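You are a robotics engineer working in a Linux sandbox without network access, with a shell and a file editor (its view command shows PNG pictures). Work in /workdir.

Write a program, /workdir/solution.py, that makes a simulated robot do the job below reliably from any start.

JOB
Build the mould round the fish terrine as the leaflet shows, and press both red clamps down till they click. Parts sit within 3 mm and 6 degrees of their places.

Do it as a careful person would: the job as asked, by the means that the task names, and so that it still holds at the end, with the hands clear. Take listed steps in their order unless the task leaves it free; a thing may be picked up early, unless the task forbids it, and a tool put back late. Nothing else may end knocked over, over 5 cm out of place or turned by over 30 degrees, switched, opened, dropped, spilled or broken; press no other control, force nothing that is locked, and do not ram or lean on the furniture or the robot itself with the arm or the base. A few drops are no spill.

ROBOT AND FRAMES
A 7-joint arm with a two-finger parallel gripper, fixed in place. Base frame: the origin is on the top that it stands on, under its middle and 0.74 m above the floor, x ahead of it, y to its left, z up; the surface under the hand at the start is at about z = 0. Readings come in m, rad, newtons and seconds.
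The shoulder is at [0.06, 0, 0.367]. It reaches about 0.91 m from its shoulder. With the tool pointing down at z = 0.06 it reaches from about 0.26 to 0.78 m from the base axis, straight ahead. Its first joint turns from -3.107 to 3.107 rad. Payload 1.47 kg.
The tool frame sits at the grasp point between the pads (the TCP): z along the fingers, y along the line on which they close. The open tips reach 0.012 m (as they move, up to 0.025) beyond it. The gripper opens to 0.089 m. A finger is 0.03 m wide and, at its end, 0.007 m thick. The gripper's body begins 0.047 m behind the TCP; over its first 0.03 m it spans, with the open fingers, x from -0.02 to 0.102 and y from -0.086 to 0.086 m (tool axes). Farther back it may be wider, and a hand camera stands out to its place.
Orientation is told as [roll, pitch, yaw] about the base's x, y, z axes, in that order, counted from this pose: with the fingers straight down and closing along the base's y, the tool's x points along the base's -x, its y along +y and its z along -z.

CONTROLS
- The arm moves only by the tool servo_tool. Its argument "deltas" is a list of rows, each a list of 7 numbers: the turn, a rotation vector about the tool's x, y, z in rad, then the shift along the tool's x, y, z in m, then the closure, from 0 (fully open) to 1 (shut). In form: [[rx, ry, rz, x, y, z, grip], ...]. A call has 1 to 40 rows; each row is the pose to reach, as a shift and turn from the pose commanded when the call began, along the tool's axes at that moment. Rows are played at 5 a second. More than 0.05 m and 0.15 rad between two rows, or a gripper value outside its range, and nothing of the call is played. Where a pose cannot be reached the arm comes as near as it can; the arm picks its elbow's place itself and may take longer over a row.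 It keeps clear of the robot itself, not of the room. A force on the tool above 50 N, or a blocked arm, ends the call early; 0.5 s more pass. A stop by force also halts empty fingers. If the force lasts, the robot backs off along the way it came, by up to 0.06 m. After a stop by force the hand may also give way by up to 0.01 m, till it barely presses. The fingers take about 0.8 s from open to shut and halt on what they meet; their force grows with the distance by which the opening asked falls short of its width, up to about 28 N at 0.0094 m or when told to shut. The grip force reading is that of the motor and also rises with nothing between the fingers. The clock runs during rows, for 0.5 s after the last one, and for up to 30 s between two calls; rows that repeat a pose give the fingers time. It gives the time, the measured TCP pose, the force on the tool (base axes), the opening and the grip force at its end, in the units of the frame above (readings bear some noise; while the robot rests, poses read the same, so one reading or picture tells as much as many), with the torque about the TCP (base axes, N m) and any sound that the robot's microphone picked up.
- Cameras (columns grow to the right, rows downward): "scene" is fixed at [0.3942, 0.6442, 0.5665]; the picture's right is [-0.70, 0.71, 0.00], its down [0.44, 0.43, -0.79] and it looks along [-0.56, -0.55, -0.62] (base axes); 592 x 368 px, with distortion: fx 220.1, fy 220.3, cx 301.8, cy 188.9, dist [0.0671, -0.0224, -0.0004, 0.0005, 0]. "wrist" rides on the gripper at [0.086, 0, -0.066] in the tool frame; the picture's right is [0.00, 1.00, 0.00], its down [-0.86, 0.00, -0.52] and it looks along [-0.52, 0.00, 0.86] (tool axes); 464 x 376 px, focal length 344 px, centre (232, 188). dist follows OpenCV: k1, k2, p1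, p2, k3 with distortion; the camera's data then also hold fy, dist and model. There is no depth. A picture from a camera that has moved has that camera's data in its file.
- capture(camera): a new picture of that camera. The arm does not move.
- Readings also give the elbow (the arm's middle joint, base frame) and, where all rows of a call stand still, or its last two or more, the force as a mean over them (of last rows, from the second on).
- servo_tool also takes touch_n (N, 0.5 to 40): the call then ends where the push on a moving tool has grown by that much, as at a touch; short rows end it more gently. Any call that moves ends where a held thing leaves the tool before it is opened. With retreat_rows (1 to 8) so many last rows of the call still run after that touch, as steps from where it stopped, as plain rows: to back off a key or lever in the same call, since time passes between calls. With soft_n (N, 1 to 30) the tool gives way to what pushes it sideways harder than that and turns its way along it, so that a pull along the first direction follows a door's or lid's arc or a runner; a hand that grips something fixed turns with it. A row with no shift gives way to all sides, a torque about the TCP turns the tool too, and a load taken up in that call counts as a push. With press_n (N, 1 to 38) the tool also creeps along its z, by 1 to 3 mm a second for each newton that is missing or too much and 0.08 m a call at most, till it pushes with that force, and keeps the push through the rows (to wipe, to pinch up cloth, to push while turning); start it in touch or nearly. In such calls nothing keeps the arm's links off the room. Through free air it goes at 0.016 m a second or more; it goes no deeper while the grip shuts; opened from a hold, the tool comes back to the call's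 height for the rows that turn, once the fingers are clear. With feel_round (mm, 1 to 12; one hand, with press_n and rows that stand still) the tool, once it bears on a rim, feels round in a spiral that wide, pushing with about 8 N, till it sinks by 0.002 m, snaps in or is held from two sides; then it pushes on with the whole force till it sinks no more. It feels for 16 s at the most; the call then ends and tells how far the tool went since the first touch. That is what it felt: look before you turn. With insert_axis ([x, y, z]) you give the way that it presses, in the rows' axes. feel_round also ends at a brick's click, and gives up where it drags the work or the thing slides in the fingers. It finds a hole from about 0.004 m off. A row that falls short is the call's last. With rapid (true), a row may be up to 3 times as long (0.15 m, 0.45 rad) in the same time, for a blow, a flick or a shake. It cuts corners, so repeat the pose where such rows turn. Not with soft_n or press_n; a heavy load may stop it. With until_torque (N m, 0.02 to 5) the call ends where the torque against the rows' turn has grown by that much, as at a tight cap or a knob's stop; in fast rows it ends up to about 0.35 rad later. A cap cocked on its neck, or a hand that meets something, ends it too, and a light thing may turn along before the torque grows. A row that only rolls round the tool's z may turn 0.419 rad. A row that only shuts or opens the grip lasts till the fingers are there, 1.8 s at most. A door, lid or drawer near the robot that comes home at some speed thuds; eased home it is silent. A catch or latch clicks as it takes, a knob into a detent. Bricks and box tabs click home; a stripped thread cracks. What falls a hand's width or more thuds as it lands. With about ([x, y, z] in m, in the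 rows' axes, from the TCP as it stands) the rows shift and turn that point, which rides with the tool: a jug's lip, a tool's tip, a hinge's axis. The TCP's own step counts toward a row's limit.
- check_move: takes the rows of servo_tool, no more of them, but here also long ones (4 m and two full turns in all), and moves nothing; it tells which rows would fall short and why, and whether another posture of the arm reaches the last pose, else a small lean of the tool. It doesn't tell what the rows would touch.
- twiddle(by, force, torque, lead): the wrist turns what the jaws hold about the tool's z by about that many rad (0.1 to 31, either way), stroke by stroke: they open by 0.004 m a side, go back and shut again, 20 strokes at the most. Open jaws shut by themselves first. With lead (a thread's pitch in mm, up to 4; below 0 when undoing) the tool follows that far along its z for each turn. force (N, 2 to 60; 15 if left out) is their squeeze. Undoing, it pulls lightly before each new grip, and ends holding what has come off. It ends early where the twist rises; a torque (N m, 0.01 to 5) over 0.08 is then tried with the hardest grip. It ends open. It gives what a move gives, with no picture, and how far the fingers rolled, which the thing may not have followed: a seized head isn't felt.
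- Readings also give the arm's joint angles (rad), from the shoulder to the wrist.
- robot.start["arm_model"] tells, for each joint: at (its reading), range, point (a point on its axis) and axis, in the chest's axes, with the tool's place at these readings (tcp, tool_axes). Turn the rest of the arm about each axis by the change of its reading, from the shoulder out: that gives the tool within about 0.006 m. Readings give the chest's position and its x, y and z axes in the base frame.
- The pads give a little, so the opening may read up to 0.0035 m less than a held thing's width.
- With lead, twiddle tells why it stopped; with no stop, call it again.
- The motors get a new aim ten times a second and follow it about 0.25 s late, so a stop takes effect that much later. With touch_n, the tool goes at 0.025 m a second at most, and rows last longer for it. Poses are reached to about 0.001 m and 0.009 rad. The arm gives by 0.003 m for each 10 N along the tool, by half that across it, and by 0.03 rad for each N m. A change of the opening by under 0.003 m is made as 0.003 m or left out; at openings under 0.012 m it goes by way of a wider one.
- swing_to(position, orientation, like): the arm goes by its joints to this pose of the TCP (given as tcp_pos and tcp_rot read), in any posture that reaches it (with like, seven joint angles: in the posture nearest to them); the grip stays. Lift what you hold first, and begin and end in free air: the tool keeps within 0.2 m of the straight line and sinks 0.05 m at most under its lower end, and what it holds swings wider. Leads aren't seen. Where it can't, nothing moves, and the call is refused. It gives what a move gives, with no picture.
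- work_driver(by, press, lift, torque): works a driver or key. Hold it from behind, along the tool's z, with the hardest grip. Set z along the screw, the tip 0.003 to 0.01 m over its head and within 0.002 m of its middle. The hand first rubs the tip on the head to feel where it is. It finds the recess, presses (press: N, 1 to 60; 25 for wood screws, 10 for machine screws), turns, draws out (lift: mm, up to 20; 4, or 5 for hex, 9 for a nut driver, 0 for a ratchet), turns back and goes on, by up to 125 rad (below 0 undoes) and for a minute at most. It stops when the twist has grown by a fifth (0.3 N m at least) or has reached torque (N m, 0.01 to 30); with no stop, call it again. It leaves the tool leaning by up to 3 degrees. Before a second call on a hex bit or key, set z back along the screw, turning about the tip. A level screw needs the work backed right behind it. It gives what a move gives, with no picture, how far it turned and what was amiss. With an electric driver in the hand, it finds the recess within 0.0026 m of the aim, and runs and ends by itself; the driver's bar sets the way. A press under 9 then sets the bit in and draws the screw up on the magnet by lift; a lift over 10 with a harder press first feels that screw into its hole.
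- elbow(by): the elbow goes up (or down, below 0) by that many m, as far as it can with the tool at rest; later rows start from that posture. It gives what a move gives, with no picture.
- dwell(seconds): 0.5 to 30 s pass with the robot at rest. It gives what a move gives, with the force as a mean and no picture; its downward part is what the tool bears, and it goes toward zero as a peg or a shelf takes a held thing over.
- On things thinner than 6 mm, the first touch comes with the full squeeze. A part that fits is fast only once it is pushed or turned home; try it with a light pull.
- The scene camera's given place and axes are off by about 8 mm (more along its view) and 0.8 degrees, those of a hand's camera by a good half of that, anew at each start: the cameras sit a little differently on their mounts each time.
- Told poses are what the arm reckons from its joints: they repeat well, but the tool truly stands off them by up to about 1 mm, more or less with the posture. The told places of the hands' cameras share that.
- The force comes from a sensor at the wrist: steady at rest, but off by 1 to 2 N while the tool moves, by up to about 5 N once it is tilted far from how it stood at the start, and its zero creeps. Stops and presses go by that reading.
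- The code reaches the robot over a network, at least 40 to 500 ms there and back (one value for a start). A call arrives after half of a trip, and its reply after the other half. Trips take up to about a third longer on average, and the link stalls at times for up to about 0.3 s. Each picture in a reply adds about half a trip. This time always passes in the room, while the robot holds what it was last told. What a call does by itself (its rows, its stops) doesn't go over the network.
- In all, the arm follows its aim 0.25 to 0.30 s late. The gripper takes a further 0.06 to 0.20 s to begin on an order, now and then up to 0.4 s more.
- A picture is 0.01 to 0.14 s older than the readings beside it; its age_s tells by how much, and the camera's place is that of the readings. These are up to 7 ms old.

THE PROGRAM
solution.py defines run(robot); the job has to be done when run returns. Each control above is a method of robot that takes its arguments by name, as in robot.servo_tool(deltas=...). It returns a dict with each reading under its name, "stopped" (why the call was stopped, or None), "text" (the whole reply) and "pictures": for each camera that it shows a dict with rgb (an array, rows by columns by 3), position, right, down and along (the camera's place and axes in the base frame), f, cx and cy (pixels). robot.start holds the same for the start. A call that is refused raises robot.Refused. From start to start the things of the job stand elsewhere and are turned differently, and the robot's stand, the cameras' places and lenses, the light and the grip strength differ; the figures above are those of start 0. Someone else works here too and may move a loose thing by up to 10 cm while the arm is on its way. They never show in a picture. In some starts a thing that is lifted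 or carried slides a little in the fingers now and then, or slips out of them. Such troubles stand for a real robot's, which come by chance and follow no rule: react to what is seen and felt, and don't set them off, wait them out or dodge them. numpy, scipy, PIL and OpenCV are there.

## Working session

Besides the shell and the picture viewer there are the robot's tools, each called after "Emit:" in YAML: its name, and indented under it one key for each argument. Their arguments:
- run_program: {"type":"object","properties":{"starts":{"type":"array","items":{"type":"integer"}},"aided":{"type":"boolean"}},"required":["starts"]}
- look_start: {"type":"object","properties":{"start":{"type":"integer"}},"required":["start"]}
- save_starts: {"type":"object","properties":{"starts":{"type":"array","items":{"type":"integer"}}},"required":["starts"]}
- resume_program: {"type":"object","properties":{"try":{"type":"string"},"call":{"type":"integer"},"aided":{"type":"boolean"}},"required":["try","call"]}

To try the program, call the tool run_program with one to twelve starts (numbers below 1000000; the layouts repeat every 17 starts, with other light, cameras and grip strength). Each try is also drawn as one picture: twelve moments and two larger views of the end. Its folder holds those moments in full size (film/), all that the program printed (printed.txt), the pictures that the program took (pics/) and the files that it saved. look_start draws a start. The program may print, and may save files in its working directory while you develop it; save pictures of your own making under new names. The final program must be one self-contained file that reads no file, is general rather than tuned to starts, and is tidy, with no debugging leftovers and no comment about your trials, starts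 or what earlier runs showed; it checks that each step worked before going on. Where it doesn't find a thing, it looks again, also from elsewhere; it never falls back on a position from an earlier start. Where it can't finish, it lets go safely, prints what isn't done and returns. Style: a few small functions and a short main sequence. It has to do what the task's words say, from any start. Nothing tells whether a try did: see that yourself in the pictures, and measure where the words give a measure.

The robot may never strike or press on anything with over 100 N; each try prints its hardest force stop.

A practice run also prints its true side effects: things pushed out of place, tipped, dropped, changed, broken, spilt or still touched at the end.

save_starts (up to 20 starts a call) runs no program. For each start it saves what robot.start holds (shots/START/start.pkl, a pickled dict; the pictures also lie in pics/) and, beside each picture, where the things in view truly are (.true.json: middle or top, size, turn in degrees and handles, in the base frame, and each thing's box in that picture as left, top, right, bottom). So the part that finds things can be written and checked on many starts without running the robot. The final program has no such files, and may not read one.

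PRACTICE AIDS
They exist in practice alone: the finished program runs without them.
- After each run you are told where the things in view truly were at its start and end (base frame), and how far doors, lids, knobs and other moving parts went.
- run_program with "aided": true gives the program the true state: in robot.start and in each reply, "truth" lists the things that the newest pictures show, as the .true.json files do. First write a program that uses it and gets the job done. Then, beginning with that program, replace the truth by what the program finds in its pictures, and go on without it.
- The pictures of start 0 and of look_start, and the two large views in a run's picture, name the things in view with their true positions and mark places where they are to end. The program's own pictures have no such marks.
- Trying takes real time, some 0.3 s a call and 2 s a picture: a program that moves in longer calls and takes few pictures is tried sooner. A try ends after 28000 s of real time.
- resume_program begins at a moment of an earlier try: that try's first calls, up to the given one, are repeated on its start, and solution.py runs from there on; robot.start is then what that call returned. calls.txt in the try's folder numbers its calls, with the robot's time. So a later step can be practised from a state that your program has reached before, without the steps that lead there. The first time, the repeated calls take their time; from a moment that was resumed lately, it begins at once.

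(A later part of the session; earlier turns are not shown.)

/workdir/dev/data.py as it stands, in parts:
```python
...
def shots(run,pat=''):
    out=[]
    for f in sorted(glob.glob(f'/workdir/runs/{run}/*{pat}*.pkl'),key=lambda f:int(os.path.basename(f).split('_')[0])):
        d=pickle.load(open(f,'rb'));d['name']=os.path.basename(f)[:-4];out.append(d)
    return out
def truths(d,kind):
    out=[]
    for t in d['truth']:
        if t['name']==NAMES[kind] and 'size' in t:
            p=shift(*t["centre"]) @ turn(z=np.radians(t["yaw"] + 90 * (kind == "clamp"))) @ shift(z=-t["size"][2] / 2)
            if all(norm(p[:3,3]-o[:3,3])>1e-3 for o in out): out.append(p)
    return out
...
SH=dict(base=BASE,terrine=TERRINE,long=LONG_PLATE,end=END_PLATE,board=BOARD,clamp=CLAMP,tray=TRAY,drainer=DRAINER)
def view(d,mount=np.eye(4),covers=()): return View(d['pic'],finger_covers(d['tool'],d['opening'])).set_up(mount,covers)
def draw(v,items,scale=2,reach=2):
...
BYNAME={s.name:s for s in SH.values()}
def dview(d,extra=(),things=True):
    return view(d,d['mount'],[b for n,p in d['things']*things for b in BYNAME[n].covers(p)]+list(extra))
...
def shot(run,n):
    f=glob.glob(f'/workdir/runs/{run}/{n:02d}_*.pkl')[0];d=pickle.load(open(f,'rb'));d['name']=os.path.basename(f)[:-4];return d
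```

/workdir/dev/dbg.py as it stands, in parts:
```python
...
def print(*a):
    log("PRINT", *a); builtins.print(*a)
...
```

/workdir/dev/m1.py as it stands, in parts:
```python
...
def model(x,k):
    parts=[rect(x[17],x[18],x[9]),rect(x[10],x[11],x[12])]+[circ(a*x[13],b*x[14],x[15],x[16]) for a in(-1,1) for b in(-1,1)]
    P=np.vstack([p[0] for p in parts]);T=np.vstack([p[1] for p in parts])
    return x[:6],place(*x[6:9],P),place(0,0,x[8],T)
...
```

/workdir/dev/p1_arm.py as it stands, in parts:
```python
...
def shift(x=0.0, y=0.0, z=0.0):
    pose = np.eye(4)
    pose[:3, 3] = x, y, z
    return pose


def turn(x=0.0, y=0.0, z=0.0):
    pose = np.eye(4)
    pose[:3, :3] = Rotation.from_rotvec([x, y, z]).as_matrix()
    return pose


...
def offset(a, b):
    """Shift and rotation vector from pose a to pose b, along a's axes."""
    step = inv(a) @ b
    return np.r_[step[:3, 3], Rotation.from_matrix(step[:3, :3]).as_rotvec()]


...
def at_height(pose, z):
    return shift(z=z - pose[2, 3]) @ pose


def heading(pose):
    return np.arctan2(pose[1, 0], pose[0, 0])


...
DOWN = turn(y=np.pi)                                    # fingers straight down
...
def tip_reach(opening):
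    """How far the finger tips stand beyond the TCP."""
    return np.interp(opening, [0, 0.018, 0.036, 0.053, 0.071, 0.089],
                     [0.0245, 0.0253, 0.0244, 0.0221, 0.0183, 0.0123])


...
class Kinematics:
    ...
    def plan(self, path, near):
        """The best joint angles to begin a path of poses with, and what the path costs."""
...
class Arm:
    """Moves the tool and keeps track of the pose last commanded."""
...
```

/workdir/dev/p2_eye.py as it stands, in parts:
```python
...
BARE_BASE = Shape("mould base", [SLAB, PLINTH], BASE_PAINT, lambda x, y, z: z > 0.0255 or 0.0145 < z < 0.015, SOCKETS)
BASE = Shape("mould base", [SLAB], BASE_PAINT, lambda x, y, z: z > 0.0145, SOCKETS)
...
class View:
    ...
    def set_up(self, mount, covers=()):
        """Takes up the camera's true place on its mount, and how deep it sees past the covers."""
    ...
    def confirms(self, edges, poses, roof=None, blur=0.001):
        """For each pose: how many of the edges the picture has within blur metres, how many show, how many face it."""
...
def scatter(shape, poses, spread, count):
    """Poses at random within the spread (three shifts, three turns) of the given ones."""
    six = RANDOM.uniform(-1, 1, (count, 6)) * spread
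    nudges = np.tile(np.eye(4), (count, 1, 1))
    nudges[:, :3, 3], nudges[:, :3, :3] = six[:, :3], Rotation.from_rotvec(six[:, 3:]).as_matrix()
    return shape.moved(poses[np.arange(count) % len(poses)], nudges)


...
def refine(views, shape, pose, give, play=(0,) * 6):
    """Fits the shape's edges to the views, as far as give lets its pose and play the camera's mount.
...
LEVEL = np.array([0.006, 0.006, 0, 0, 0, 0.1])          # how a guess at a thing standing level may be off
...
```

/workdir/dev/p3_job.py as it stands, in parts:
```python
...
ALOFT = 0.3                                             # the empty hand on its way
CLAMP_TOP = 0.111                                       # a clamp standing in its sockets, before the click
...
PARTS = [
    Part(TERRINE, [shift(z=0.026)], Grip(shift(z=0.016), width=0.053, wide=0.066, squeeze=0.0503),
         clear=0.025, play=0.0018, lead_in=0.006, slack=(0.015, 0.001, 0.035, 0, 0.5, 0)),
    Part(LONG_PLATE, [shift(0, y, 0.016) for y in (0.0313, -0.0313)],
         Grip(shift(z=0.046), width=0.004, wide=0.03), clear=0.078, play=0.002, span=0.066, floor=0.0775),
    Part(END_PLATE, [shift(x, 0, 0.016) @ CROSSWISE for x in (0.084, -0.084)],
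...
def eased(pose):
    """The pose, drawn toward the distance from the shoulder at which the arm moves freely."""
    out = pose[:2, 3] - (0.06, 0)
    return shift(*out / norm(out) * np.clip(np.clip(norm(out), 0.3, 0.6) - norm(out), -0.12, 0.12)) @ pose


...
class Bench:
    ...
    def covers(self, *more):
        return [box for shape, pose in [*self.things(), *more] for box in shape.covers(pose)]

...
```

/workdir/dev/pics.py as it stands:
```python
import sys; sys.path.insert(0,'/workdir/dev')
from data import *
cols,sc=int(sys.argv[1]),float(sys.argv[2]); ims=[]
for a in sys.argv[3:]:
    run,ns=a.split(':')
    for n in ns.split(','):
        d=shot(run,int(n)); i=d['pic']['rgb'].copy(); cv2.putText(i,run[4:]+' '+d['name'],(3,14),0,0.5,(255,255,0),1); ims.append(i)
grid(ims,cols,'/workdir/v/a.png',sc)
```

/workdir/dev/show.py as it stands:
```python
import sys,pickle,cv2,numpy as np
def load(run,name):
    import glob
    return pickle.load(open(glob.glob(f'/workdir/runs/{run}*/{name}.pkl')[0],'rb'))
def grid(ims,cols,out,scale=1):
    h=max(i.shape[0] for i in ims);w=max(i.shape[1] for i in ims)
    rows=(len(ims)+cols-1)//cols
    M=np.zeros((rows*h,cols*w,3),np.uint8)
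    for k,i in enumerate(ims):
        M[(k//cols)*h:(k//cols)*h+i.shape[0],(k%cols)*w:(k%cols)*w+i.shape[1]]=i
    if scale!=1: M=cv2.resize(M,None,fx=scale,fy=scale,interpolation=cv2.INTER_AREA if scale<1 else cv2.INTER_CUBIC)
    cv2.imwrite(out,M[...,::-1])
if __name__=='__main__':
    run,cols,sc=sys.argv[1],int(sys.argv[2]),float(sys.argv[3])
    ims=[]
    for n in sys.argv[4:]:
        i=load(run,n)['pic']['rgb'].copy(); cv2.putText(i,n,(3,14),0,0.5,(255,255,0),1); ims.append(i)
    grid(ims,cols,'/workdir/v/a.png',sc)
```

```bash
cd /workdir; tail -8 runs/044_start83/log.txt | cut -c1-200; tail -6 runs/044_start83/calls.txt; grep -E "mount|seek|  base|SEATED" runs/044_start66/log.txt | head -24 | cut -c1-170; grep -h "mount" runs/044_*/log.txt | cut -c1-100; python dev/pics.py 3 1 044_start66:13,27,62,129,168,240
```

```text
[97|816s]     fit clamp 2 0.73 [ 0.3168 -0.0562  0.018 ] 0.633 0.0
[97|816s]   base err [0.1 0.1 0. ] 0.4 tilt 0.0/0
[97|816s] SEATED clamp [ 0.0002 -0.0001  0.      0.      0.     -0.0029] err [1.1 0.2 0.5] 0.3 tilt 0.0/0
[103|838s]   base err [0.1 0.1 0. ] 0.3 tilt 0.0/0
[103|838s] located base err [0.1 0.1 0. ] 0.3 tilt 0.0/0
[103|842s]   shut 0.0 [-0.1, -0.2, 0.3]
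[103|842s]   !! swing failed [0.3578 0.0367 0.3   ]
[103|842s] PRINT Stopped: a clamp is out of reach for pressing. Not done: fasten clamp, fasten clamp
359 833.0 s capture
360 835.5 s swing_to
361 835.8 s capture
362 838.4 s swing_to
363 838.7 s capture
364 842.0 s servo_tool
[6|14s] seek mould base err [ 1.  -2.7  0. ] 0.2 tilt 0.0/0
[12|45s] seek mould base err [ 0.9  0.1 -0. ] -0.1 tilt 0.0/0
[17|58s] seek terrine err [ 1.3 -1.9  0. ] -0.2 tilt 0.0/0
[17|58s] seek pressing board err [ 1.3 -1.9  0. ] 0.2 tilt 0.0/0
[17|58s] seek clamp err [ 3.   0.2 -0.5] 0.1 tilt 0.0/3
[17|58s] seek clamp err [ 2.1  0.8 -0.5] 0.6 tilt 0.0/3
[17|58s] seek tray err [ 0.4 -2.3 -0. ] -0.6 tilt 0.0/0
[17|58s] seek drainer err [ 0.6 -1.5 -0. ] 0.0 tilt 0.0/0
[23|103s] seek end plate err [-0.8 -0.6  0. ] 0.1 tilt 0.0/0
[23|103s] seek end plate err [-0.4 -0.7  0. ] -0.2 tilt 0.0/0
[23|103s] seek long plate err [-0.1 -1.4  0. ] 0.0 tilt 0.0/0
[23|103s] seek long plate err [ 0.3 -1.2  0. ] -0.0 tilt 0.0/0
[23|103s] mount [ 0.0008 -0.0038  0.0059 -0.0009  0.0023 -0.009 ] base [ 0.2871 -0.0161] 2.211
[33|198s]   base err [-0.1 -0.7 -0. ] 0.7 tilt 0.0/0
[39|217s] seek terrine err [-0.4 -1.7  0. ] 0.3 tilt 0.0/0
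[49|311s]   base err [-0.1 -0.7 -0. ] 0.6 tilt 0.0/0
[55|331s] seek terrine err [-0.4 -1.1  0. ] 1.0 tilt 0.0/0
[62|407s]   base err [ 2.8  2.1 -0. ] 0.5 tilt 0.0/0
[62|407s] !! NOT SEATED terrine [-0.0017 -0.0034  0.      0.      0.     -0.0043] err [2.9 1.1 0. ] 0.3 tilt 0.0/0
[66|448s]   base err [ 2.8  2.1 -0. ] 0.5 tilt 0.0/0
[67|452s]   base err [ 2.8  2.1 -0. ] 0.5 tilt 0.0/0
[69|468s]   base err [-0.1  0.  -0. ] 0.6 tilt 0.0/0
[69|468s] !! NOT SEATED terrine [0.0034 0.0007 0.     0.     0.     0.0001] err [0.5 0.3 0. ] 0.6 tilt 0.0/0
[73|505s]   base err [-0.1  0.  -0. ] 0.6 tilt 0.0/0
[23|103s] mount [ 0.0008 -0.0038  0.0059 -0.0009  0.0023 -0.009 ] base [ 0.2871 -0.0161] 2.211
[35|148s] mount [-0.0029  0.0013 -0.0017 -0.0017 -0.0041 -0.0032] base [ 0.4327 -0.1724] -0.105
[23|107s] mount [-0.004   0.0052 -0.0032  0.0069  0.0049  0.0051] base [ 0.3065 -0.3188] 1.714
[23|108s] mount [-0.002  -0.0027  0.0102  0.004  -0.0076 -0.0084] base [0.4913 0.042 ] 0.843
[23|117s] mount [-0.0021 -0.0001  0.0057 -0.0024  0.0044 -0.0089] base [0.2171 0.4107] 0.137
[23|105s] mount [-0.0002 -0.004  -0.0045 -0.0026  0.0088  0.0009] base [0.4475 0.1584] 2.384
[23|110s] mount [-0.0027 -0.0014  0.0028 -0.0056  0.0118  0.0054] base [ 0.4703 -0.3109] 1.712
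[23|102s] mount [ 0.002  -0.0026 -0.0039  0.0066 -0.0003  0.0071] base [ 0.3669 -0.3094] 1.65
[35|173s] mount [ 0.0042  0.0078  0.0005  0.0098 -0.0019  0.0058] base [0.3735 0.0415] 2.216
[23|111s] mount [-0.0024 -0.0019  0.0101 -0.0072  0.0082  0.0042] base [0.5123 0.058 ] 2.784
[23|113s] mount [ 0.0023 -0.0026  0.0067  0.0012  0.0013 -0.0035] base [ 0.287 -0.016] 2.205
[23|122s] mount [-0.0041 -0.005   0.0051  0.0078  0.0018 -0.0096] base [0.2767 0.4145] 2.85
```

View /workdir/v/a.png

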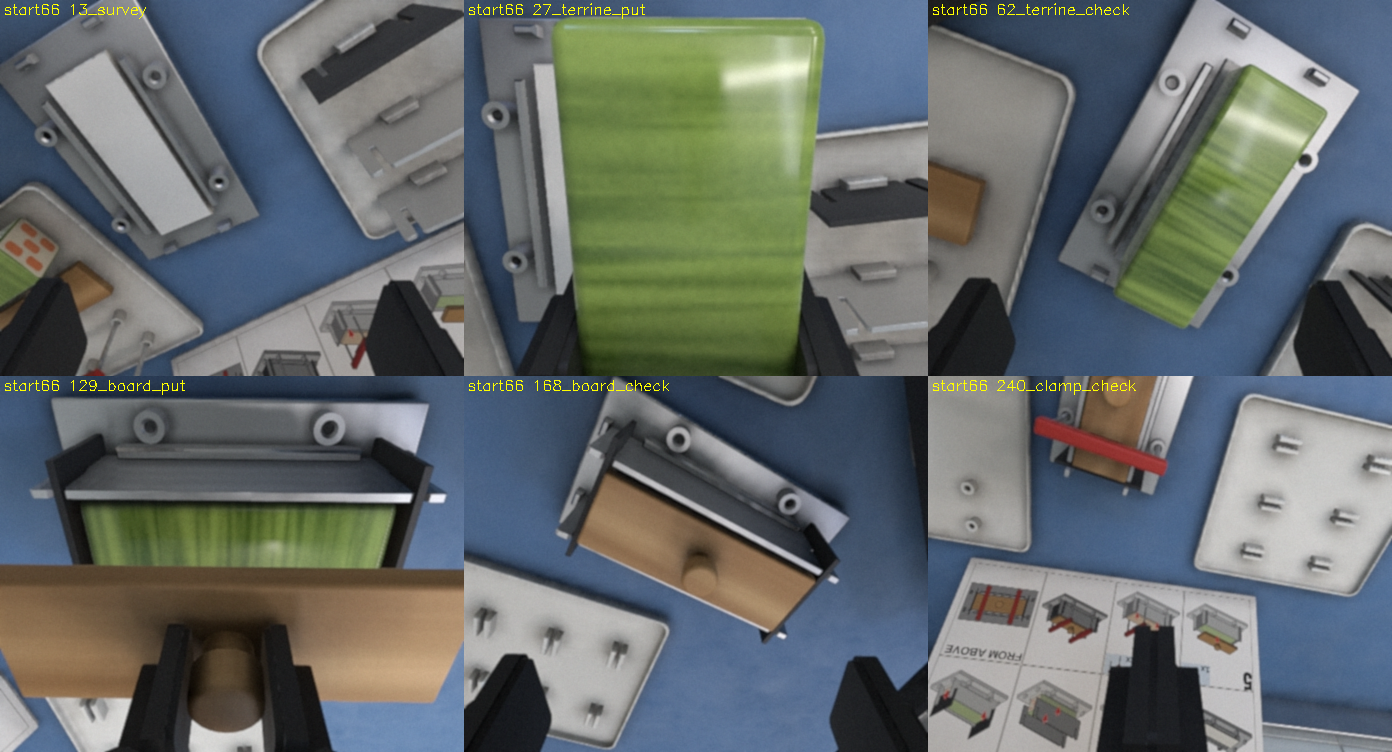

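```bash
cd /workdir; cat > /tmp/t.py <<'EOF'
import sys; sys.path.insert(0,'/workdir/dev')
from data import *
r='044_start66'; ims=[]
for n in (7,10,13,15,17,27,62,129,168):
    d=shot(r,n); m=shot(r,30)['mount']; v=view(d,m); b=shot(r,25)['base']
    ims.append(draw(v,[(BARE_BASE if n<28 else BASE,b)],1)); print(n,v.confirms(BASE.edges,b), d['pic'].get('age_s'))
grid(ims,3,'/workdir/v/a.png',1)
# true-pose mount
S=shots(r); mount=shot(r,30)['mount']; base=shot(r,25)['base']
views=[view(d) for d in S[:17]]
for k in range(6):
    views=[v.set_up(mount) for v in views]
    base,ch=refine(views,BARE_BASE,base,2*LEVEL,[0.006]*3+[0.01]*3); mount=mount@ch
    print(offset(np.eye(4),mount),base[:2,3],heading(base))
print([ (lambda c:round(c[0]/max(1,c[1]),2))(v.confirms(BARE_BASE.edges,base)) for v in views])
EOF
OMP_NUM_THREADS=1 python /tmp/t.py
```

```text
7 [ 36.2708  62.     122.    ] 0.026
10 [ 88.2668 122.     122.    ] 0.016
13 [ 92.8436 115.     122.    ] 0.041
15 [ 96.4665 122.     122.    ] 0.038
17 [ 97.5265 122.     122.    ] 0.047
27 [ 14.1208 110.     122.    ] 0.039
62 [ 28.9359 121.     122.    ] 0.03
129 [ 19.8438 122.     122.    ] 0.038
168 [  8.3549 122.     122.    ] 0.044
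[ 0.0008 -0.0038  0.0059 -0.0008  0.0023 -0.009 ] [ 0.2871 -0.0161] 2.211286478253639
[ 0.0008 -0.0038  0.0059 -0.0008  0.0023 -0.009 ] [ 0.2871 -0.0161] 2.2112870844911625
[ 0.0008 -0.0038  0.0059 -0.0009  0.0023 -0.009 ] [ 0.2871 -0.0161] 2.211340317367147
[ 0.0008 -0.0038  0.0059 -0.0008  0.0023 -0.009 ] [ 0.2871 -0.0161] 2.2112979868920846
[ 0.0008 -0.0038  0.0059 -0.0009  0.0023 -0.009 ] [ 0.2871 -0.0161] 2.211332022857121
[ 0.0008 -0.0038  0.0059 -0.0008  0.0023 -0.009 ] [ 0.2871 -0.0161] 2.2113035838325894
[np.float32(0.83), np.float32(0.72), np.float32(0.75), np.float32(0.75), np.float32(0.85), np.float32(0.89), np.float32(0.6), np.float32(0.7), np.float32(0.76), np.float32(0.73), np.float32(0.88), np.float32(0.76), np.float32(0.82), np.float32(0.81), np.float32(0.84), np.float32(0.78), np.float32(0.84)]
```

View /workdir/v/a.png

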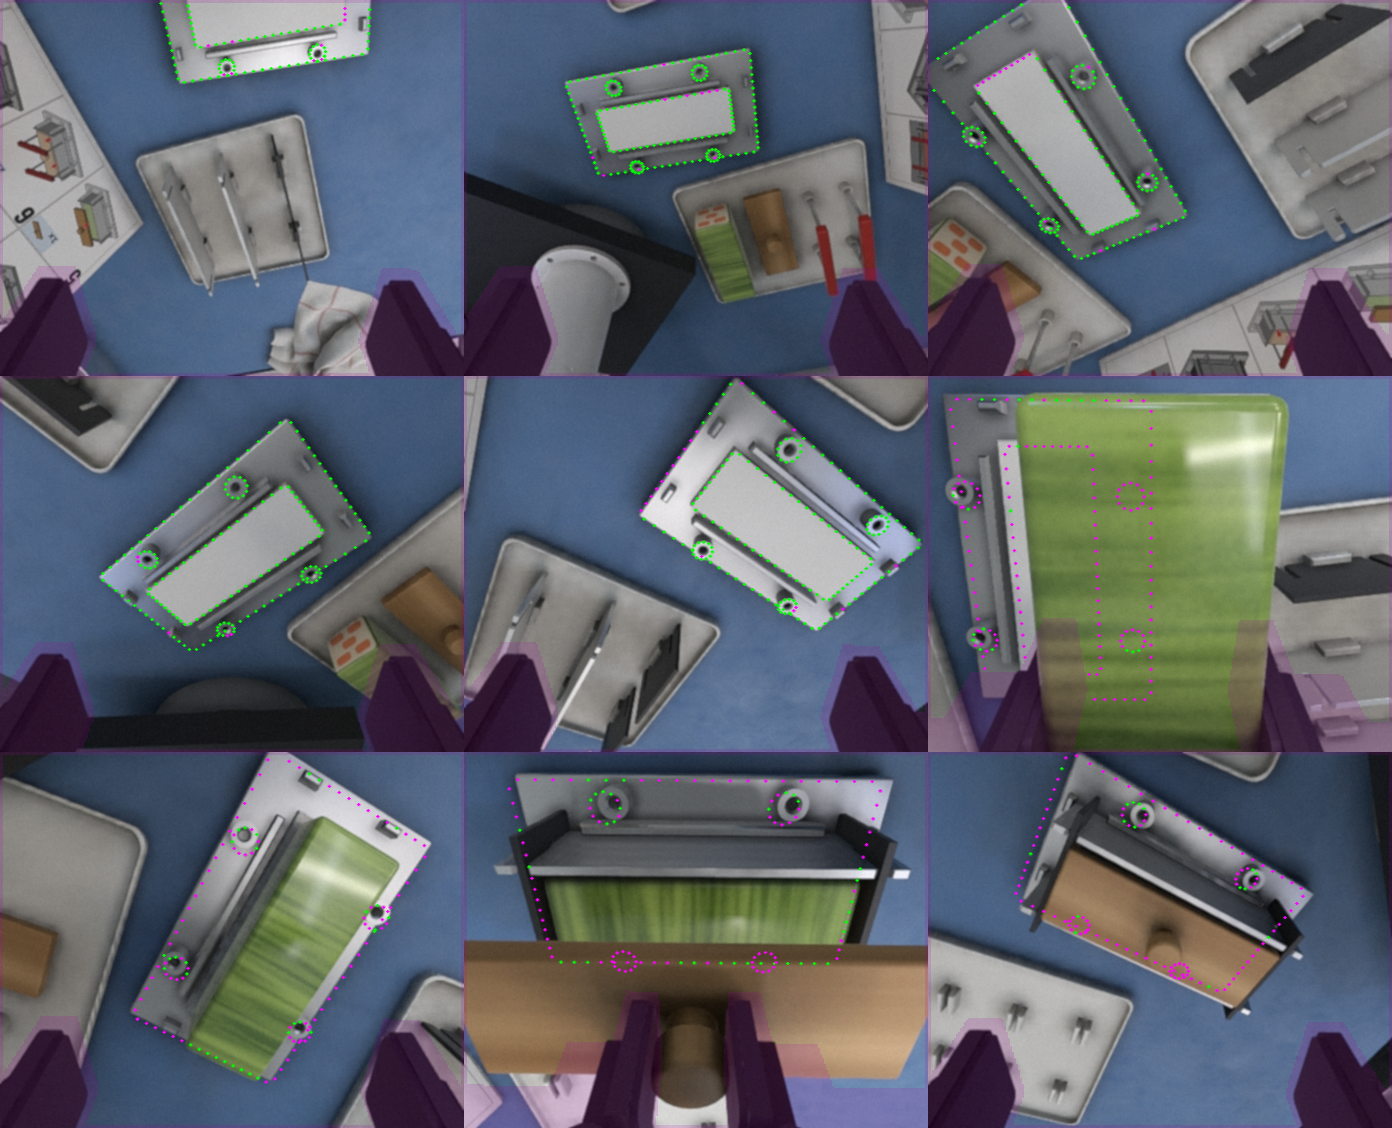

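```bash
cd /workdir; cat > /tmp/t.py <<'EOF'
import sys; sys.path.insert(0,'/workdir/dev')
from data import *
r='044_start66'; S=shots(r); m=shot(r,30)['mount']; b=shot(r,25)['base']
for d in S[:17]+S[26:34]+S[60:70]+S[96:104]+S[128:136]+S[166:169]:
    v=dview(d); v.set_up(m,[bx for n,p in d['things'] for bx in BYNAME[n].covers(p)]+[bx for k in ('terrine','board') for p in truths(d,k) for bx in SH[k].covers(p)])
    if v.confirms(BASE.edges,b)[1]<30: continue
    P=scatter(BASE,b[None],np.array([.006,.006,0,0,0,.03]),1500); c=v.confirms(BASE.edges,P); p=refine([v],BASE,P[c[0].argmax()],LEVEL/3)[0]; c=v.confirms(BASE.edges,p)
    t=d['tool']; e=p[:3,3]-b[:3,3]
    print(d['name'].ljust(18),t[:3,3].round(2),'yaw',round(heading(t),1),'lean',t[2,0].round(2),'err',(1e3*e[:2]).round(1),'tool',(1e3*t[:3,:2].T@e).round(1),round(heading(p)-heading(b),3),round(float(c[0]/c[1]),2))
EOF
OMP_NUM_THREADS=1 python /tmp/t.py; grep approach runs/044_start66/log.txt | cut -c1-200 | awk '{print $1,$3,$4,$(NF-7),$(NF-6),$(NF-5),$(NF-4),$(NF-3),$(NF-2),$(NF-1),$NF}' | head -12
```

```text
01_survey          [ 0.33 -0.19  0.37] yaw 3.1 lean -0.0 err [-0.2 -0.2] tool [ 0.2 -0.3] 0.002 0.83
02_survey          [ 0.33 -0.19  0.37] yaw -2.2 lean -0.0 err [ 0.1 -0.5] tool [ 0.4 -0.4] 0.002 0.76
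03_survey          [ 0.33 -0.19  0.37] yaw -1.1 lean 0.0 err [ 0.1 -0.3] tool [0.3 0. ] 0.001 0.72
04_survey          [ 0.33 -0.19  0.37] yaw -0.1 lean 0.0 err [ 0.  -0.6] tool [0.1 0.6] -0.0 0.75
05_survey          [ 0.33 -0.19  0.37] yaw 0.9 lean 0.0 err [-0.3 -0.4] tool [-0.5  0. ] 0.001 0.9
07_survey          [ 0.36 -0.02  0.37] yaw -2.7 lean 0.0 err [0.6 0.8] tool [-0.9  0.5] -0.001 0.77
08_survey          [ 0.36 -0.02  0.37] yaw -1.6 lean 0.0 err [0.4 0.8] tool [-0.8 -0.3] -0.001 0.74
09_survey          [ 0.36 -0.02  0.37] yaw -0.6 lean 0.0 err [0.2 0.5] tool [-0.1 -0.5] 0.0 0.75
10_survey          [ 0.36 -0.02  0.37] yaw 0.5 lean -0.0 err [0.8 0.5] tool [ 1.  -0.1] -0.001 0.84
11_survey          [ 0.36 -0.02  0.37] yaw 1.5 lean 0.0 err [0.3 0.2] tool [0.2 0.3] -0.0 0.87
12_survey          [ 0.36 -0.02  0.37] yaw 2.5 lean -0.0 err [0.8 0.2] tool [-0.5  0.6] -0.001 0.87
13_survey          [0.36 0.04 0.23] yaw 1.7 lean -0.0 err [-0.3  0.1] tool [ 0.1 -0.3] -0.0 0.81
14_survey          [0.36 0.01 0.23] yaw 0.8 lean 0.0 err [-0.3  0. ] tool [-0.2 -0.2] -0.001 0.8
15_survey          [ 0.36 -0.02  0.23] yaw -0.1 lean -0.0 err [-0.1  0. ] tool [-0.1  0. ] -0.002 0.79
16_survey          [ 0.36 -0.05  0.23] yaw -1.0 lean 0.0 err [ 0.1 -0.2] tool [0.2 0. ] -0.002 0.76
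17_survey          [ 0.35 -0.08  0.23] yaw -1.9 lean -0.0 err [-0.2 -0. ] tool [0.1 0.2] -0.001 0.81
27_terrine_put     [0.34 0.02 0.17] yaw 2.2 lean 0.29 err [-5.1 -0. ] tool [ 2.9 -4.1] 0.0 0.72
28_terrine_put     [ 0.36 -0.02  0.37] yaw -2.7 lean 0.0 err [0.2 0.6] tool [-0.5  0.5] -0.001 0.78
29_terrine_put     [ 0.36 -0.02  0.37] yaw -1.6 lean -0.0 err [0.6 0.7] tool [-0.7 -0.5] -0.0 0.71
30_terrine_put     [ 0.36 -0.02  0.37] yaw -0.6 lean 0.0 err [0.4 0.6] tool [ 0.  -0.7] -0.001 0.76
31_terrine_put     [ 0.36 -0.02  0.37] yaw 0.5 lean -0.0 err [0.5 0.4] tool [ 0.6 -0.1] -0.001 0.82
32_terrine_put     [ 0.36 -0.02  0.37] yaw 1.5 lean 0.0 err [0.5 0.1] tool [0.2 0.5] -0.001 0.88
33_terrine_put     [ 0.36 -0.02  0.37] yaw 2.5 lean -0.0 err [0.4 0.4] tool [-0.1  0.5] 0.001 0.85
61_terrine_check   [ 0.32 -0.01  0.18] yaw 1.7 lean 0.29 err [-4.1  2. ] tool [ 2.4 -3.7] -0.002 0.74
62_terrine_check   [ 0.28 -0.05  0.18] yaw 2.7 lean 0.29 err [-4.1  1.9] tool [4.3 0. ] -0.003 0.76
63_terrine_find    [ 0.3  -0.07  0.17] yaw -1.4 lean -0.15 err [-0.3  1.4] tool [-1.4  0.1] 0.002 0.71
64_terrine_find    [ 0.34 -0.04  0.17] yaw -0.4 lean -0.15 err [-0.4 -0.1] tool [-0.3  0.2] -0.001 0.75
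65_terrine_find    [ 0.3  -0.02  0.11] yaw -0.9 lean -0.15 err [-0.8 -0.3] tool [-0.3  0.8] -0.002 0.81
68_terrine_check   [ 0.29 -0.07  0.17] yaw -1.4 lean -0.15 err [-0.7  1.6] tool [-1.7  0.5] -0.003 0.74
69_terrine_check   [ 0.33 -0.04  0.17] yaw -0.4 lean -0.15 err [-0.1 -0.1] tool [-0.1  0.1] -0.001 0.73
70_terrine_find    [ 0.29 -0.07  0.17] yaw -1.4 lean -0.15 err [0.2 0. ] tool [-0.  -0.2] -0.003 0.76
97_terrine_check   [ 0.34 -0.04  0.17] yaw -0.4 lean -0.15 err [-0.3 -0.1] tool [-0.2  0.2] -0.001 0.73
98_long_find       [0.65 0.06 0.17] yaw 0.3 lean -0.3 err [-1.2 -5.4] tool [-2.4  4.9] -0.0 0.63
101_long_put       [ 0.26 -0.04  0.2 ] yaw -0.9 lean -0.3 err [0.8 0.5] tool [ 0.1 -0.9] -0.0 0.8
102_long_put       [ 0.26 -0.04  0.16] yaw -0.9 lean -0.3 err [ 0.4 -0.1] tool [ 0.3 -0.3] -0.001 0.72
103_long_check     [ 0.27 -0.11  0.19] yaw -1.4 lean -0.3 err [-0.1  1.1] tool [-1.1 -0. ] 0.004 0.75
104_long_check     [ 0.33 -0.07  0.19] yaw -0.4 lean -0.29 err [-1.9 -1.4] tool [-1.1  2. ] 0.009 0.42
129_board_put      [ 0.29 -0.02  0.18] yaw -2.5 lean 0.0 err [-4.5  2.3] tool [2.3 4.5] -0.009 0.83
130_board_put      [ 0.36 -0.02  0.37] yaw -2.7 lean 0.0 err [0.5 0.7] tool [-0.8  0.4] -0.001 0.68
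131_board_put      [ 0.36 -0.02  0.37] yaw -1.6 lean -0.0 err [0.7 0.4] tool [-0.5 -0.7] -0.0 0.7
132_board_put      [ 0.36 -0.02  0.37] yaw -0.6 lean 0.0 err [0.4 0.4] tool [ 0.1 -0.6] 0.001 0.75
133_board_put      [ 0.36 -0.02  0.37] yaw 0.4 lean 0.0 err [0.5 0.3] tool [ 0.6 -0. ] 0.001 0.81
134_board_put      [ 0.36 -0.02  0.37] yaw 1.5 lean -0.0 err [0.6 0.3] tool [0.3 0.6] 0.002 0.94
135_board_put      [ 0.36 -0.02  0.37] yaw 2.5 lean -0.0 err [0.5 0.2] tool [-0.3  0.4] -0.001 0.84
136_board_put      [ 0.2  -0.27  0.37] yaw 2.6 lean -0.01 err [-0.2 -0.6] tool [-0.2 -0.6] 0.002 0.97
167_board_check    [ 0.25 -0.02  0.23] yaw -3.0 lean 0.0 err [-3.7  4.1] tool [3.1 4.5] -0.003 0.86
168_board_check    [ 0.27 -0.05  0.23] yaw -2.0 lean -0.0 err [-5.   4.1] tool [-1.6  6.2] -0.0 0.77
169_board_find     [ 0.34 -0.    0.23] yaw 0.1 lean -0.15 err [-0.1  0.4] tool [-0.  -0.4] -0.001 0.93
[26|143s] terrine err -0.96] [-1. 0.5 -0.8 2.6 -2.2 -0.7 -0.2]
[42|257s] terrine err -0.96] [-1. 0.5 -0.8 2.6 -2.2 -0.7 -0.2]
[58|372s] terrine err -0.96] [-1. 0.5 -0.8 2.6 -2.2 -0.7 -0.2]
[65|435s] terrine err -0.99] [-0.1 -0.2 -0.1 3. 0.2 0.5 0.6]
[72|492s] terrine err -0.99] [-0.1 -0.2 -0. 3. 0.2 0.5 0.6]
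[79|549s] terrine err -0.99] [-0.1 -0.2 -0. 3. 0.2 0.5 0.6]
[86|606s] terrine err -0.99] [-0.1 -0.2 -0. 3. 0.2 0.5 0.6]
[93|663s] terrine err -0.99] [-0.1 -0.2 -0. 3. 0.2 0.5 0.6]
[100|725s] long plate [ 0. 0.7 0.2 1.7 -0.3 1.1 -0.4]
[107|788s] long plate [ 0.1 0.5 0.1 2. -0.2 0.8 -0.4]
[114|849s] end plate [ 0.4 0.7 0. 1.7 -0.1 1.1 -0.3]
[121|909s] end plate [ 0. 0.2 0.2 2.5 -0.1 0.4 -0.5]
```

```bash
cd /workdir; grep -E "^\[(6[5-9]|7[0-6]|8[0-3])\|" runs/044_start66/log.txt | grep -E "in hand|approach|base" | cut -c1-130; grep approach runs/044_start66/log.txt | grep -E "board|clamp" | cut -c1-200; cat dev/p1_arm.py dev/p2_eye.py dev/p3_job.py > solution.py; cat >> solution.py <<'EOF'

def run(robot):
    np.set_printoptions(precision=2, suppress=True, linewidth=170)
    arm = Arm(robot); arm.opening = 0
    print(arm.joints)
    base = shift(0.287, -0.016) @ turn(z=2.205)
    bar = at_height(base @ PARTS[4].seats[0], CLAMP_TOP + tip_reach(0))
    tools = [bar @ turn(z=k * np.pi / 2) @ DOWN for k in range(4)]
    plans = [arm.model.plan([eased(at_height(tool, ALOFT)), tool], arm.joints) for tool in tools]
    for k in np.argsort([c for _, c in plans]):
        q, c = plans[k]; pose = eased(at_height(tools[k], ALOFT)); print(k, q, c)
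        try:
            r = robot.swing_to(position=pose[:3, 3].tolist(), orientation=Rotation.from_matrix((pose @ DOWN)[:3, :3]).as_euler("xyz").tolist(), like=q.tolist())
            print("ok", r["joint angles"], r["stopped"])
        except robot.Refused as e:
            print("refused", e)
EOF
```

```text
[65|435s] approach terrine err [ 0.8 -0.2  0. ] 0.8 tilt 0.0/0 standing [0.    0.    0.016] tool z [-0.09  0.12 -0.99] [-0.1 -0.2 
[66|448s]   in hand [-0.0003  0.0002  0.0012  0.      0.0022 -0.    ] err [1.1 0.3 0.5] -0.3 tilt 0.3/1
[66|448s]   base err [ 2.8  2.1 -0. ] 0.5 tilt 0.0/0
[67|452s]   in hand [-0.0004  0.0003  0.0007 -0.      0.0052  0.    ] err [0.3 1.6 0.7] 0.4 tilt 0.2/0
[67|452s]   base err [ 2.8  2.1 -0. ] 0.5 tilt 0.0/0
[69|468s]   base err [-0.1  0.  -0. ] 0.6 tilt 0.0/0
[72|492s] approach terrine err [0.2 0.6 0. ] 0.7 tilt 0.0/0 standing [0.    0.    0.016] tool z [-0.09  0.12 -0.99] [-0.1 -0.2 -0.
[73|505s]   in hand [ 0.0004 -0.      0.001   0.     -0.0044  0.    ] err [1.2 0.2 0. ] -0.4 tilt 0.3/0
[73|505s]   base err [-0.1  0.  -0. ] 0.6 tilt 0.0/0
[74|510s]   in hand [ 0.0005 -0.0002  0.0014  0.     -0.0094  0.    ] err [0.8 0.7 0.6] -0.5 tilt 0.5/0
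[74|510s]   base err [-0.1  0.  -0. ] 0.6 tilt 0.0/0
[76|525s]   base err [-0.2  0.2 -0. ] 0.6 tilt 0.0/0
[80|562s]   in hand [-0.001  -0.0002  0.0014 -0.     -0.0014 -0.    ] err [0.1 0.4 0.7] -0.3 tilt 0.3/0
[80|562s]   base err [-0.2  0.2 -0. ] 0.6 tilt 0.0/0
[81|567s]   in hand [-0.0005 -0.0001  0.0009 -0.     -0.0012 -0.    ] err [0.9 0.5 0.2] -0.3 tilt 0.4/1
[81|567s]   base err [-0.2  0.2 -0. ] 0.6 tilt 0.0/0
[83|582s]   base err [-0.2  0.1 -0. ] 0.6 tilt 0.0/0
[128|971s] approach pressing board err [3.4 1.9 0. ] -0.3 tilt 0.0/0 standing [0.    0.    0.016] tool z [ 0. -0. -1.] [-0.3  0.5 -1.   2.5 -2.3 -0.5 -1.3]
[144|1078s] approach pressing board err [ 2.5  1.5 -0. ] 0.5 tilt 0.0/0 standing [0.    0.    0.016] tool z [ 0. -0. -1.] [-0.3  0.5 -1.   2.5 -2.3 -0.5 -1.2]
[160|1184s] approach pressing board err [ 3.2  1.1 -0. ] 0.2 tilt 0.0/0 standing [0.    0.    0.016] tool z [ 0. -0. -1.] [-0.3  0.5 -1.   2.5 -2.3 -0.5 -1.2]
[171|1264s] approach pressing board err [-0.1  0.7  0. ] 0.0 tilt 0.0/0 standing [0.    0.    0.016] tool z [-0.12 -0.09 -0.99] [ 0.1 -0.4 -0.   2.9 -0.2  0.7 -0.5]
[178|1322s] approach clamp err [1.3 3.5 1. ] 0.1 tilt 4.2/5 standing [0.    0.    0.072] tool z [ 0.16  0.06 -0.99] [-0.9  0.4 -0.3  2.2 -2.8 -0.7 -2.3]
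[200|1455s] approach clamp err [0.2 2.7 0.9] 0.4 tilt 5.1/6 standing [0.    0.    0.072] tool z [ 0.17  0.05 -0.98] [-0.9  0.5 -0.3  2.  -2.8 -0.8 -2.2]
[221|1571s] approach clamp err [-0.5  0.9 -0.9] 0.9 tilt 0.6/0 standing [0.    0.    0.072] tool z [-0.23 -0.19 -0.95] [ 0.3 -0.3  0.   2.9 -0.1  0.9 -0.3]
[224|1598s] approach clamp err [ 0.8  0.3 -1.8] 0.3 tilt 2.1/1 standing [0.    0.    0.072] tool z [-0.08 -0.13 -0.99] [-0.5 -0.1 -0.4  2.8 -0.4  0.5 -1.4]
```

Emit:
resume_program:
  try: "044_start83"
  call: 364

```text
start 83: the program ran to its end; ended at 849 s after 4 calls; force stops 0; side effects: none; picture: runs/045_start83/film.png
truly, at the start (base frame, m): mould base middle [0.287, -0.016, 0.016], turned 126.0 degrees; long side plate middle [0.535, 0.087, 0.037], turned -136.0 degrees; end plate middle [0.528, 0.179, 0.037], turned -136.0 degrees; long side plate middle [0.585, 0.035, 0.037], turned -136.0 degrees; end plate middle [0.444, 0.098, 0.037], turned -136.0 degrees; fish terrine middle [0.13, -0.187, 0.029], turned -135.0 degrees; pressing board middle [0.184, -0.241, 0.022], turned -135.0 degrees; bridge clamp middle [0.227, -0.284, 0.051], turned -45.0 degrees; bridge clamp middle [0.264, -0.321, 0.051], turned -45.0 degrees; terrine mould leaflet middle [0.551, -0.251, 0.133], turned -134.0 degrees; terrine tray middle [0.192, -0.249, 0.009], turned -135.0 degrees
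truly, at the end (base frame, m): mould base middle [0.287, -0.016, 0.016], turned 126.0 degrees; long side plate middle [0.312, 0.003, 0.049], turned 126.0 degrees; end plate middle [0.337, -0.084, 0.049], turned -144.0 degrees; long side plate middle [0.262, -0.034, 0.049], turned 126.0 degrees; end plate middle [0.237, 0.051, 0.049], turned -144.0 degrees; fish terrine middle [0.286, -0.015, 0.051], turned -53.0 degrees; pressing board middle [0.287, -0.016, 0.094], turned -54.0 degrees; bridge clamp middle [0.257, 0.025, 0.064], turned -54.0 degrees; bridge clamp middle [0.316, -0.057, 0.064], turned -54.0 degrees; plate drainer middle [0.535, 0.087, 0.01], turned -136.0 degrees; terrine mould leaflet middle [0.551, -0.251, 0.133], turned -134.0 degrees; terrine tray middle [0.192, -0.249, 0.009], turned -135.0 degrees
[-0.04 -0.62 -0.02  2.47 -0.01  1.29 -2.58]
1 [ 1.72 -0.35 -1.35  2.18  2.76 -1.07  1.51] 1.2012224800619968
ok [1.7, -0.33, -1.342, 2.18, 2.775, -1.065, 1.494] None
0 [-0.57 -0.7   0.62  2.62  0.42  1.16 -0.89] 6.622895063489731
refused it found no way there; nothing moved
3 [-0.58 -0.7   0.62  2.62  0.42  1.16  0.68] 6.662403680239156
refused it found no way there; nothing moved
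2 [-0.61 -0.72  0.65  2.62  0.45  1.17  2.23] 6.717377242904167
refused it found no way there; nothing moved
```

```bash
cd /workdir; cat runs/045_start83/printed.txt; grep -l "swing failed" runs/0[234]*/log.txt | wc -l; grep -h "swing failed" runs/0[34]*/log.txt | head -20
```

```text
[-0.04 -0.62 -0.02  2.47 -0.01  1.29 -2.58]
1 [ 1.72 -0.35 -1.35  2.18  2.76 -1.07  1.51] 1.2012224800619968
ok [1.7, -0.33, -1.342, 2.18, 2.775, -1.065, 1.494] None
0 [-0.57 -0.7   0.62  2.62  0.42  1.16 -0.89] 6.622895063489731
refused it found no way there; nothing moved
3 [-0.58 -0.7   0.62  2.62  0.42  1.16  0.68] 6.662403680239156
refused it found no way there; nothing moved
2 [-0.61 -0.72  0.65  2.62  0.45  1.17  2.23] 6.717377242904167
refused it found no way there; nothing moved
5
[187|1365s]   !! swing failed [ 0.3151 -0.1579  0.37  ]
[58|340s]   !! swing failed [ 0.0965 -0.2978  0.37  ]
[113|614s]   !! swing failed [0.2649 0.2974 0.3   ]
[113|614s]   !! swing failed [0.2667 0.2974 0.3   ]
[113|614s]   !! swing failed [0.2614 0.2983 0.3   ]
[113|614s]   !! swing failed [0.2685 0.2976 0.3   ]
[113|614s]   !! swing failed [0.2631 0.2977 0.3   ]
[113|614s]   !! swing failed [0.2614 0.2983 0.3   ]
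[113|614s]   !! swing failed [0.2649 0.2974 0.3   ]
[113|614s]   !! swing failed [0.2667 0.2974 0.3   ]
[113|614s]   !! swing failed [0.2614 0.2983 0.3   ]
[113|614s]   !! swing failed [0.2685 0.2976 0.3   ]
[113|614s]   !! swing failed [0.2631 0.2977 0.3   ]
[113|614s]   !! swing failed [0.2614 0.2983 0.3   ]
[113|614s]   !! swing failed [0.2649 0.2974 0.3   ]
[113|614s]   !! swing failed [0.2667 0.2974 0.3   ]
[113|614s]   !! swing failed [0.2614 0.2983 0.3   ]
[113|614s]   !! swing failed [0.2685 0.2976 0.3   ]
[113|614s]   !! swing failed [0.2631 0.2977 0.3   ]
[113|614s]   !! swing failed [0.2614 0.2983 0.3   ]
```

```bash
cd /workdir; for f in $(grep -l "swing failed" runs/0[0-4]*/log.txt); do echo "$f $(grep -c 'swing failed' $f) $(grep 'swing failed' $f | head -1)"; n=$(grep -n "swing failed" $f | head -1 | cut -d: -f1); head -$n $f | grep -E "approach|PRINT" | tail -2 | cut -c1-200;  grep Stopped $f | cut -c1-120; done; ls -d runs/0[234]*/log.txt | wc -l; cat runs/0[34]*/log.txt | grep "approach" | python -c "
import sys,re,collections
c=collections.Counter()
for l in sys.stdin:
    q=[float(x) for x in re.findall(r'\[([^\[\]]*)\]',l)[-1].split()]
    c[(l.split()[2],abs(q[4])>1.7)]+=1
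print(sorted(c.items()))"; python -c "
import pickle,glob
s=pickle.load(open(sorted(glob.glob('/workdir/shots/*/start.pkl'))[0],'rb')); print(s['arm_model']['range'])"
```

```text
runs/024_start43/log.txt 1 [79|505s]   !! swing failed [0.3181 0.1529 0.3   ]
[58|364s] approach end plate err [-0.2 -0.5  0. ] -0.1 tilt 0.0/0 lean -0.0 [ 1.2  0.8  0.   1.4 -0.   0.9 -0.2]
[69|431s] approach end plate err [-0.4  0.1  0. ] -0.3 tilt 0.0/0 lean 0.3 [ 1.2  1.1  0.2  1.1 -0.1  0.6 -0.2]
runs/031_start38/log.txt 1 [187|1365s]   !! swing failed [ 0.3151 -0.1579  0.37  ]
[166|1258s] PRINT the fingers missed the clamp; trying again
[187|1349s] approach clamp err [-0.4  0.9  0.2] 79.3 tilt 89.5/89 lying [ 0.     -0.005   0.0805] tool z [ 0.06  0.05 -1.  ] [ 0.  -0.  -0.1  3.   0.7  0.1 -1.4]
runs/037_start12/log.txt 1 [58|340s]   !! swing failed [ 0.0965 -0.2978  0.37  ]
[40|211s] approach long plate err [ 0.2 -0.4  0. ] -0.5 tilt 0.0/0 standing [0.    0.    0.046] tool z [-0. -0. -1.] [-0.5  1.   0.1  1.2 -0.1  1.  -0.5]
[47|267s] approach end plate err [ 0.1 -0.3  0. ] -0.5 tilt 0.0/0 standing [0.    0.    0.042] tool z [-0. -0. -1.] [-0.4  0.7 -0.   1.7  0.   0.7 -0.5]
[310|1747s] PRINT Stopped: the end plate is not to be seen. Not done: install end plate, install end plate, install pres
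runs/037_start16/log.txt 30 [113|614s]   !! swing failed [0.2649 0.2974 0.3   ]
[95|530s] approach terrine err [-1.  -1.4 -1.7] 0.4 tilt 8.4/77 standing [0.    0.    0.016] tool z [ 0.03 -0.14 -0.99] [ 1.   0.2 -0.   2.7 -0.1  0.3 -1.9]
[95|537s] PRINT the terrine slipped out; trying again
[113|614s] PRINT Stopped: the terrine is out of reach. Not done: install terrine, install long plate, install long plate
runs/044_start83/log.txt 1 [103|842s]   !! swing failed [0.3578 0.0367 0.3   ]
[83|697s] approach clamp err [ 0.4 -0.5 -1.1] -0.2 tilt 3.4/3 standing [0.    0.    0.072] tool z [ 0.15  0.06 -0.99] [-0.9  0.4 -0.4  2.1 -2.7 -0.7 -2.4]
[93|780s] approach clamp err [ 0.   0.3 -0.9] -0.2 tilt 3.7/4 standing [0.    0.    0.072] tool z [-0.06 -0.15 -0.99] [-0.3  0.1 -0.6  2.6 -0.2  0.5 -1.5]
[103|842s] PRINT Stopped: a clamp is out of reach for pressing. Not done: fasten clamp, fasten clamp
100
[(('clamp', False), 149), (('clamp', True), 14), (('end', False), 163), (('end', True), 9), (('long', False), 207), (('pressing', False), 22), (('pressing', True), 58), (('terrine', False), 81), (('terrine', True), 28)]
[[-3.05433, 3.05433], [-2.02458, 2.05949], [-3.05433, 3.05433], [-0.05236, 3.15905], [-3.05433, 3.05433], [-1.65806, 3.10669], [-3.05433, 3.05433]]
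```

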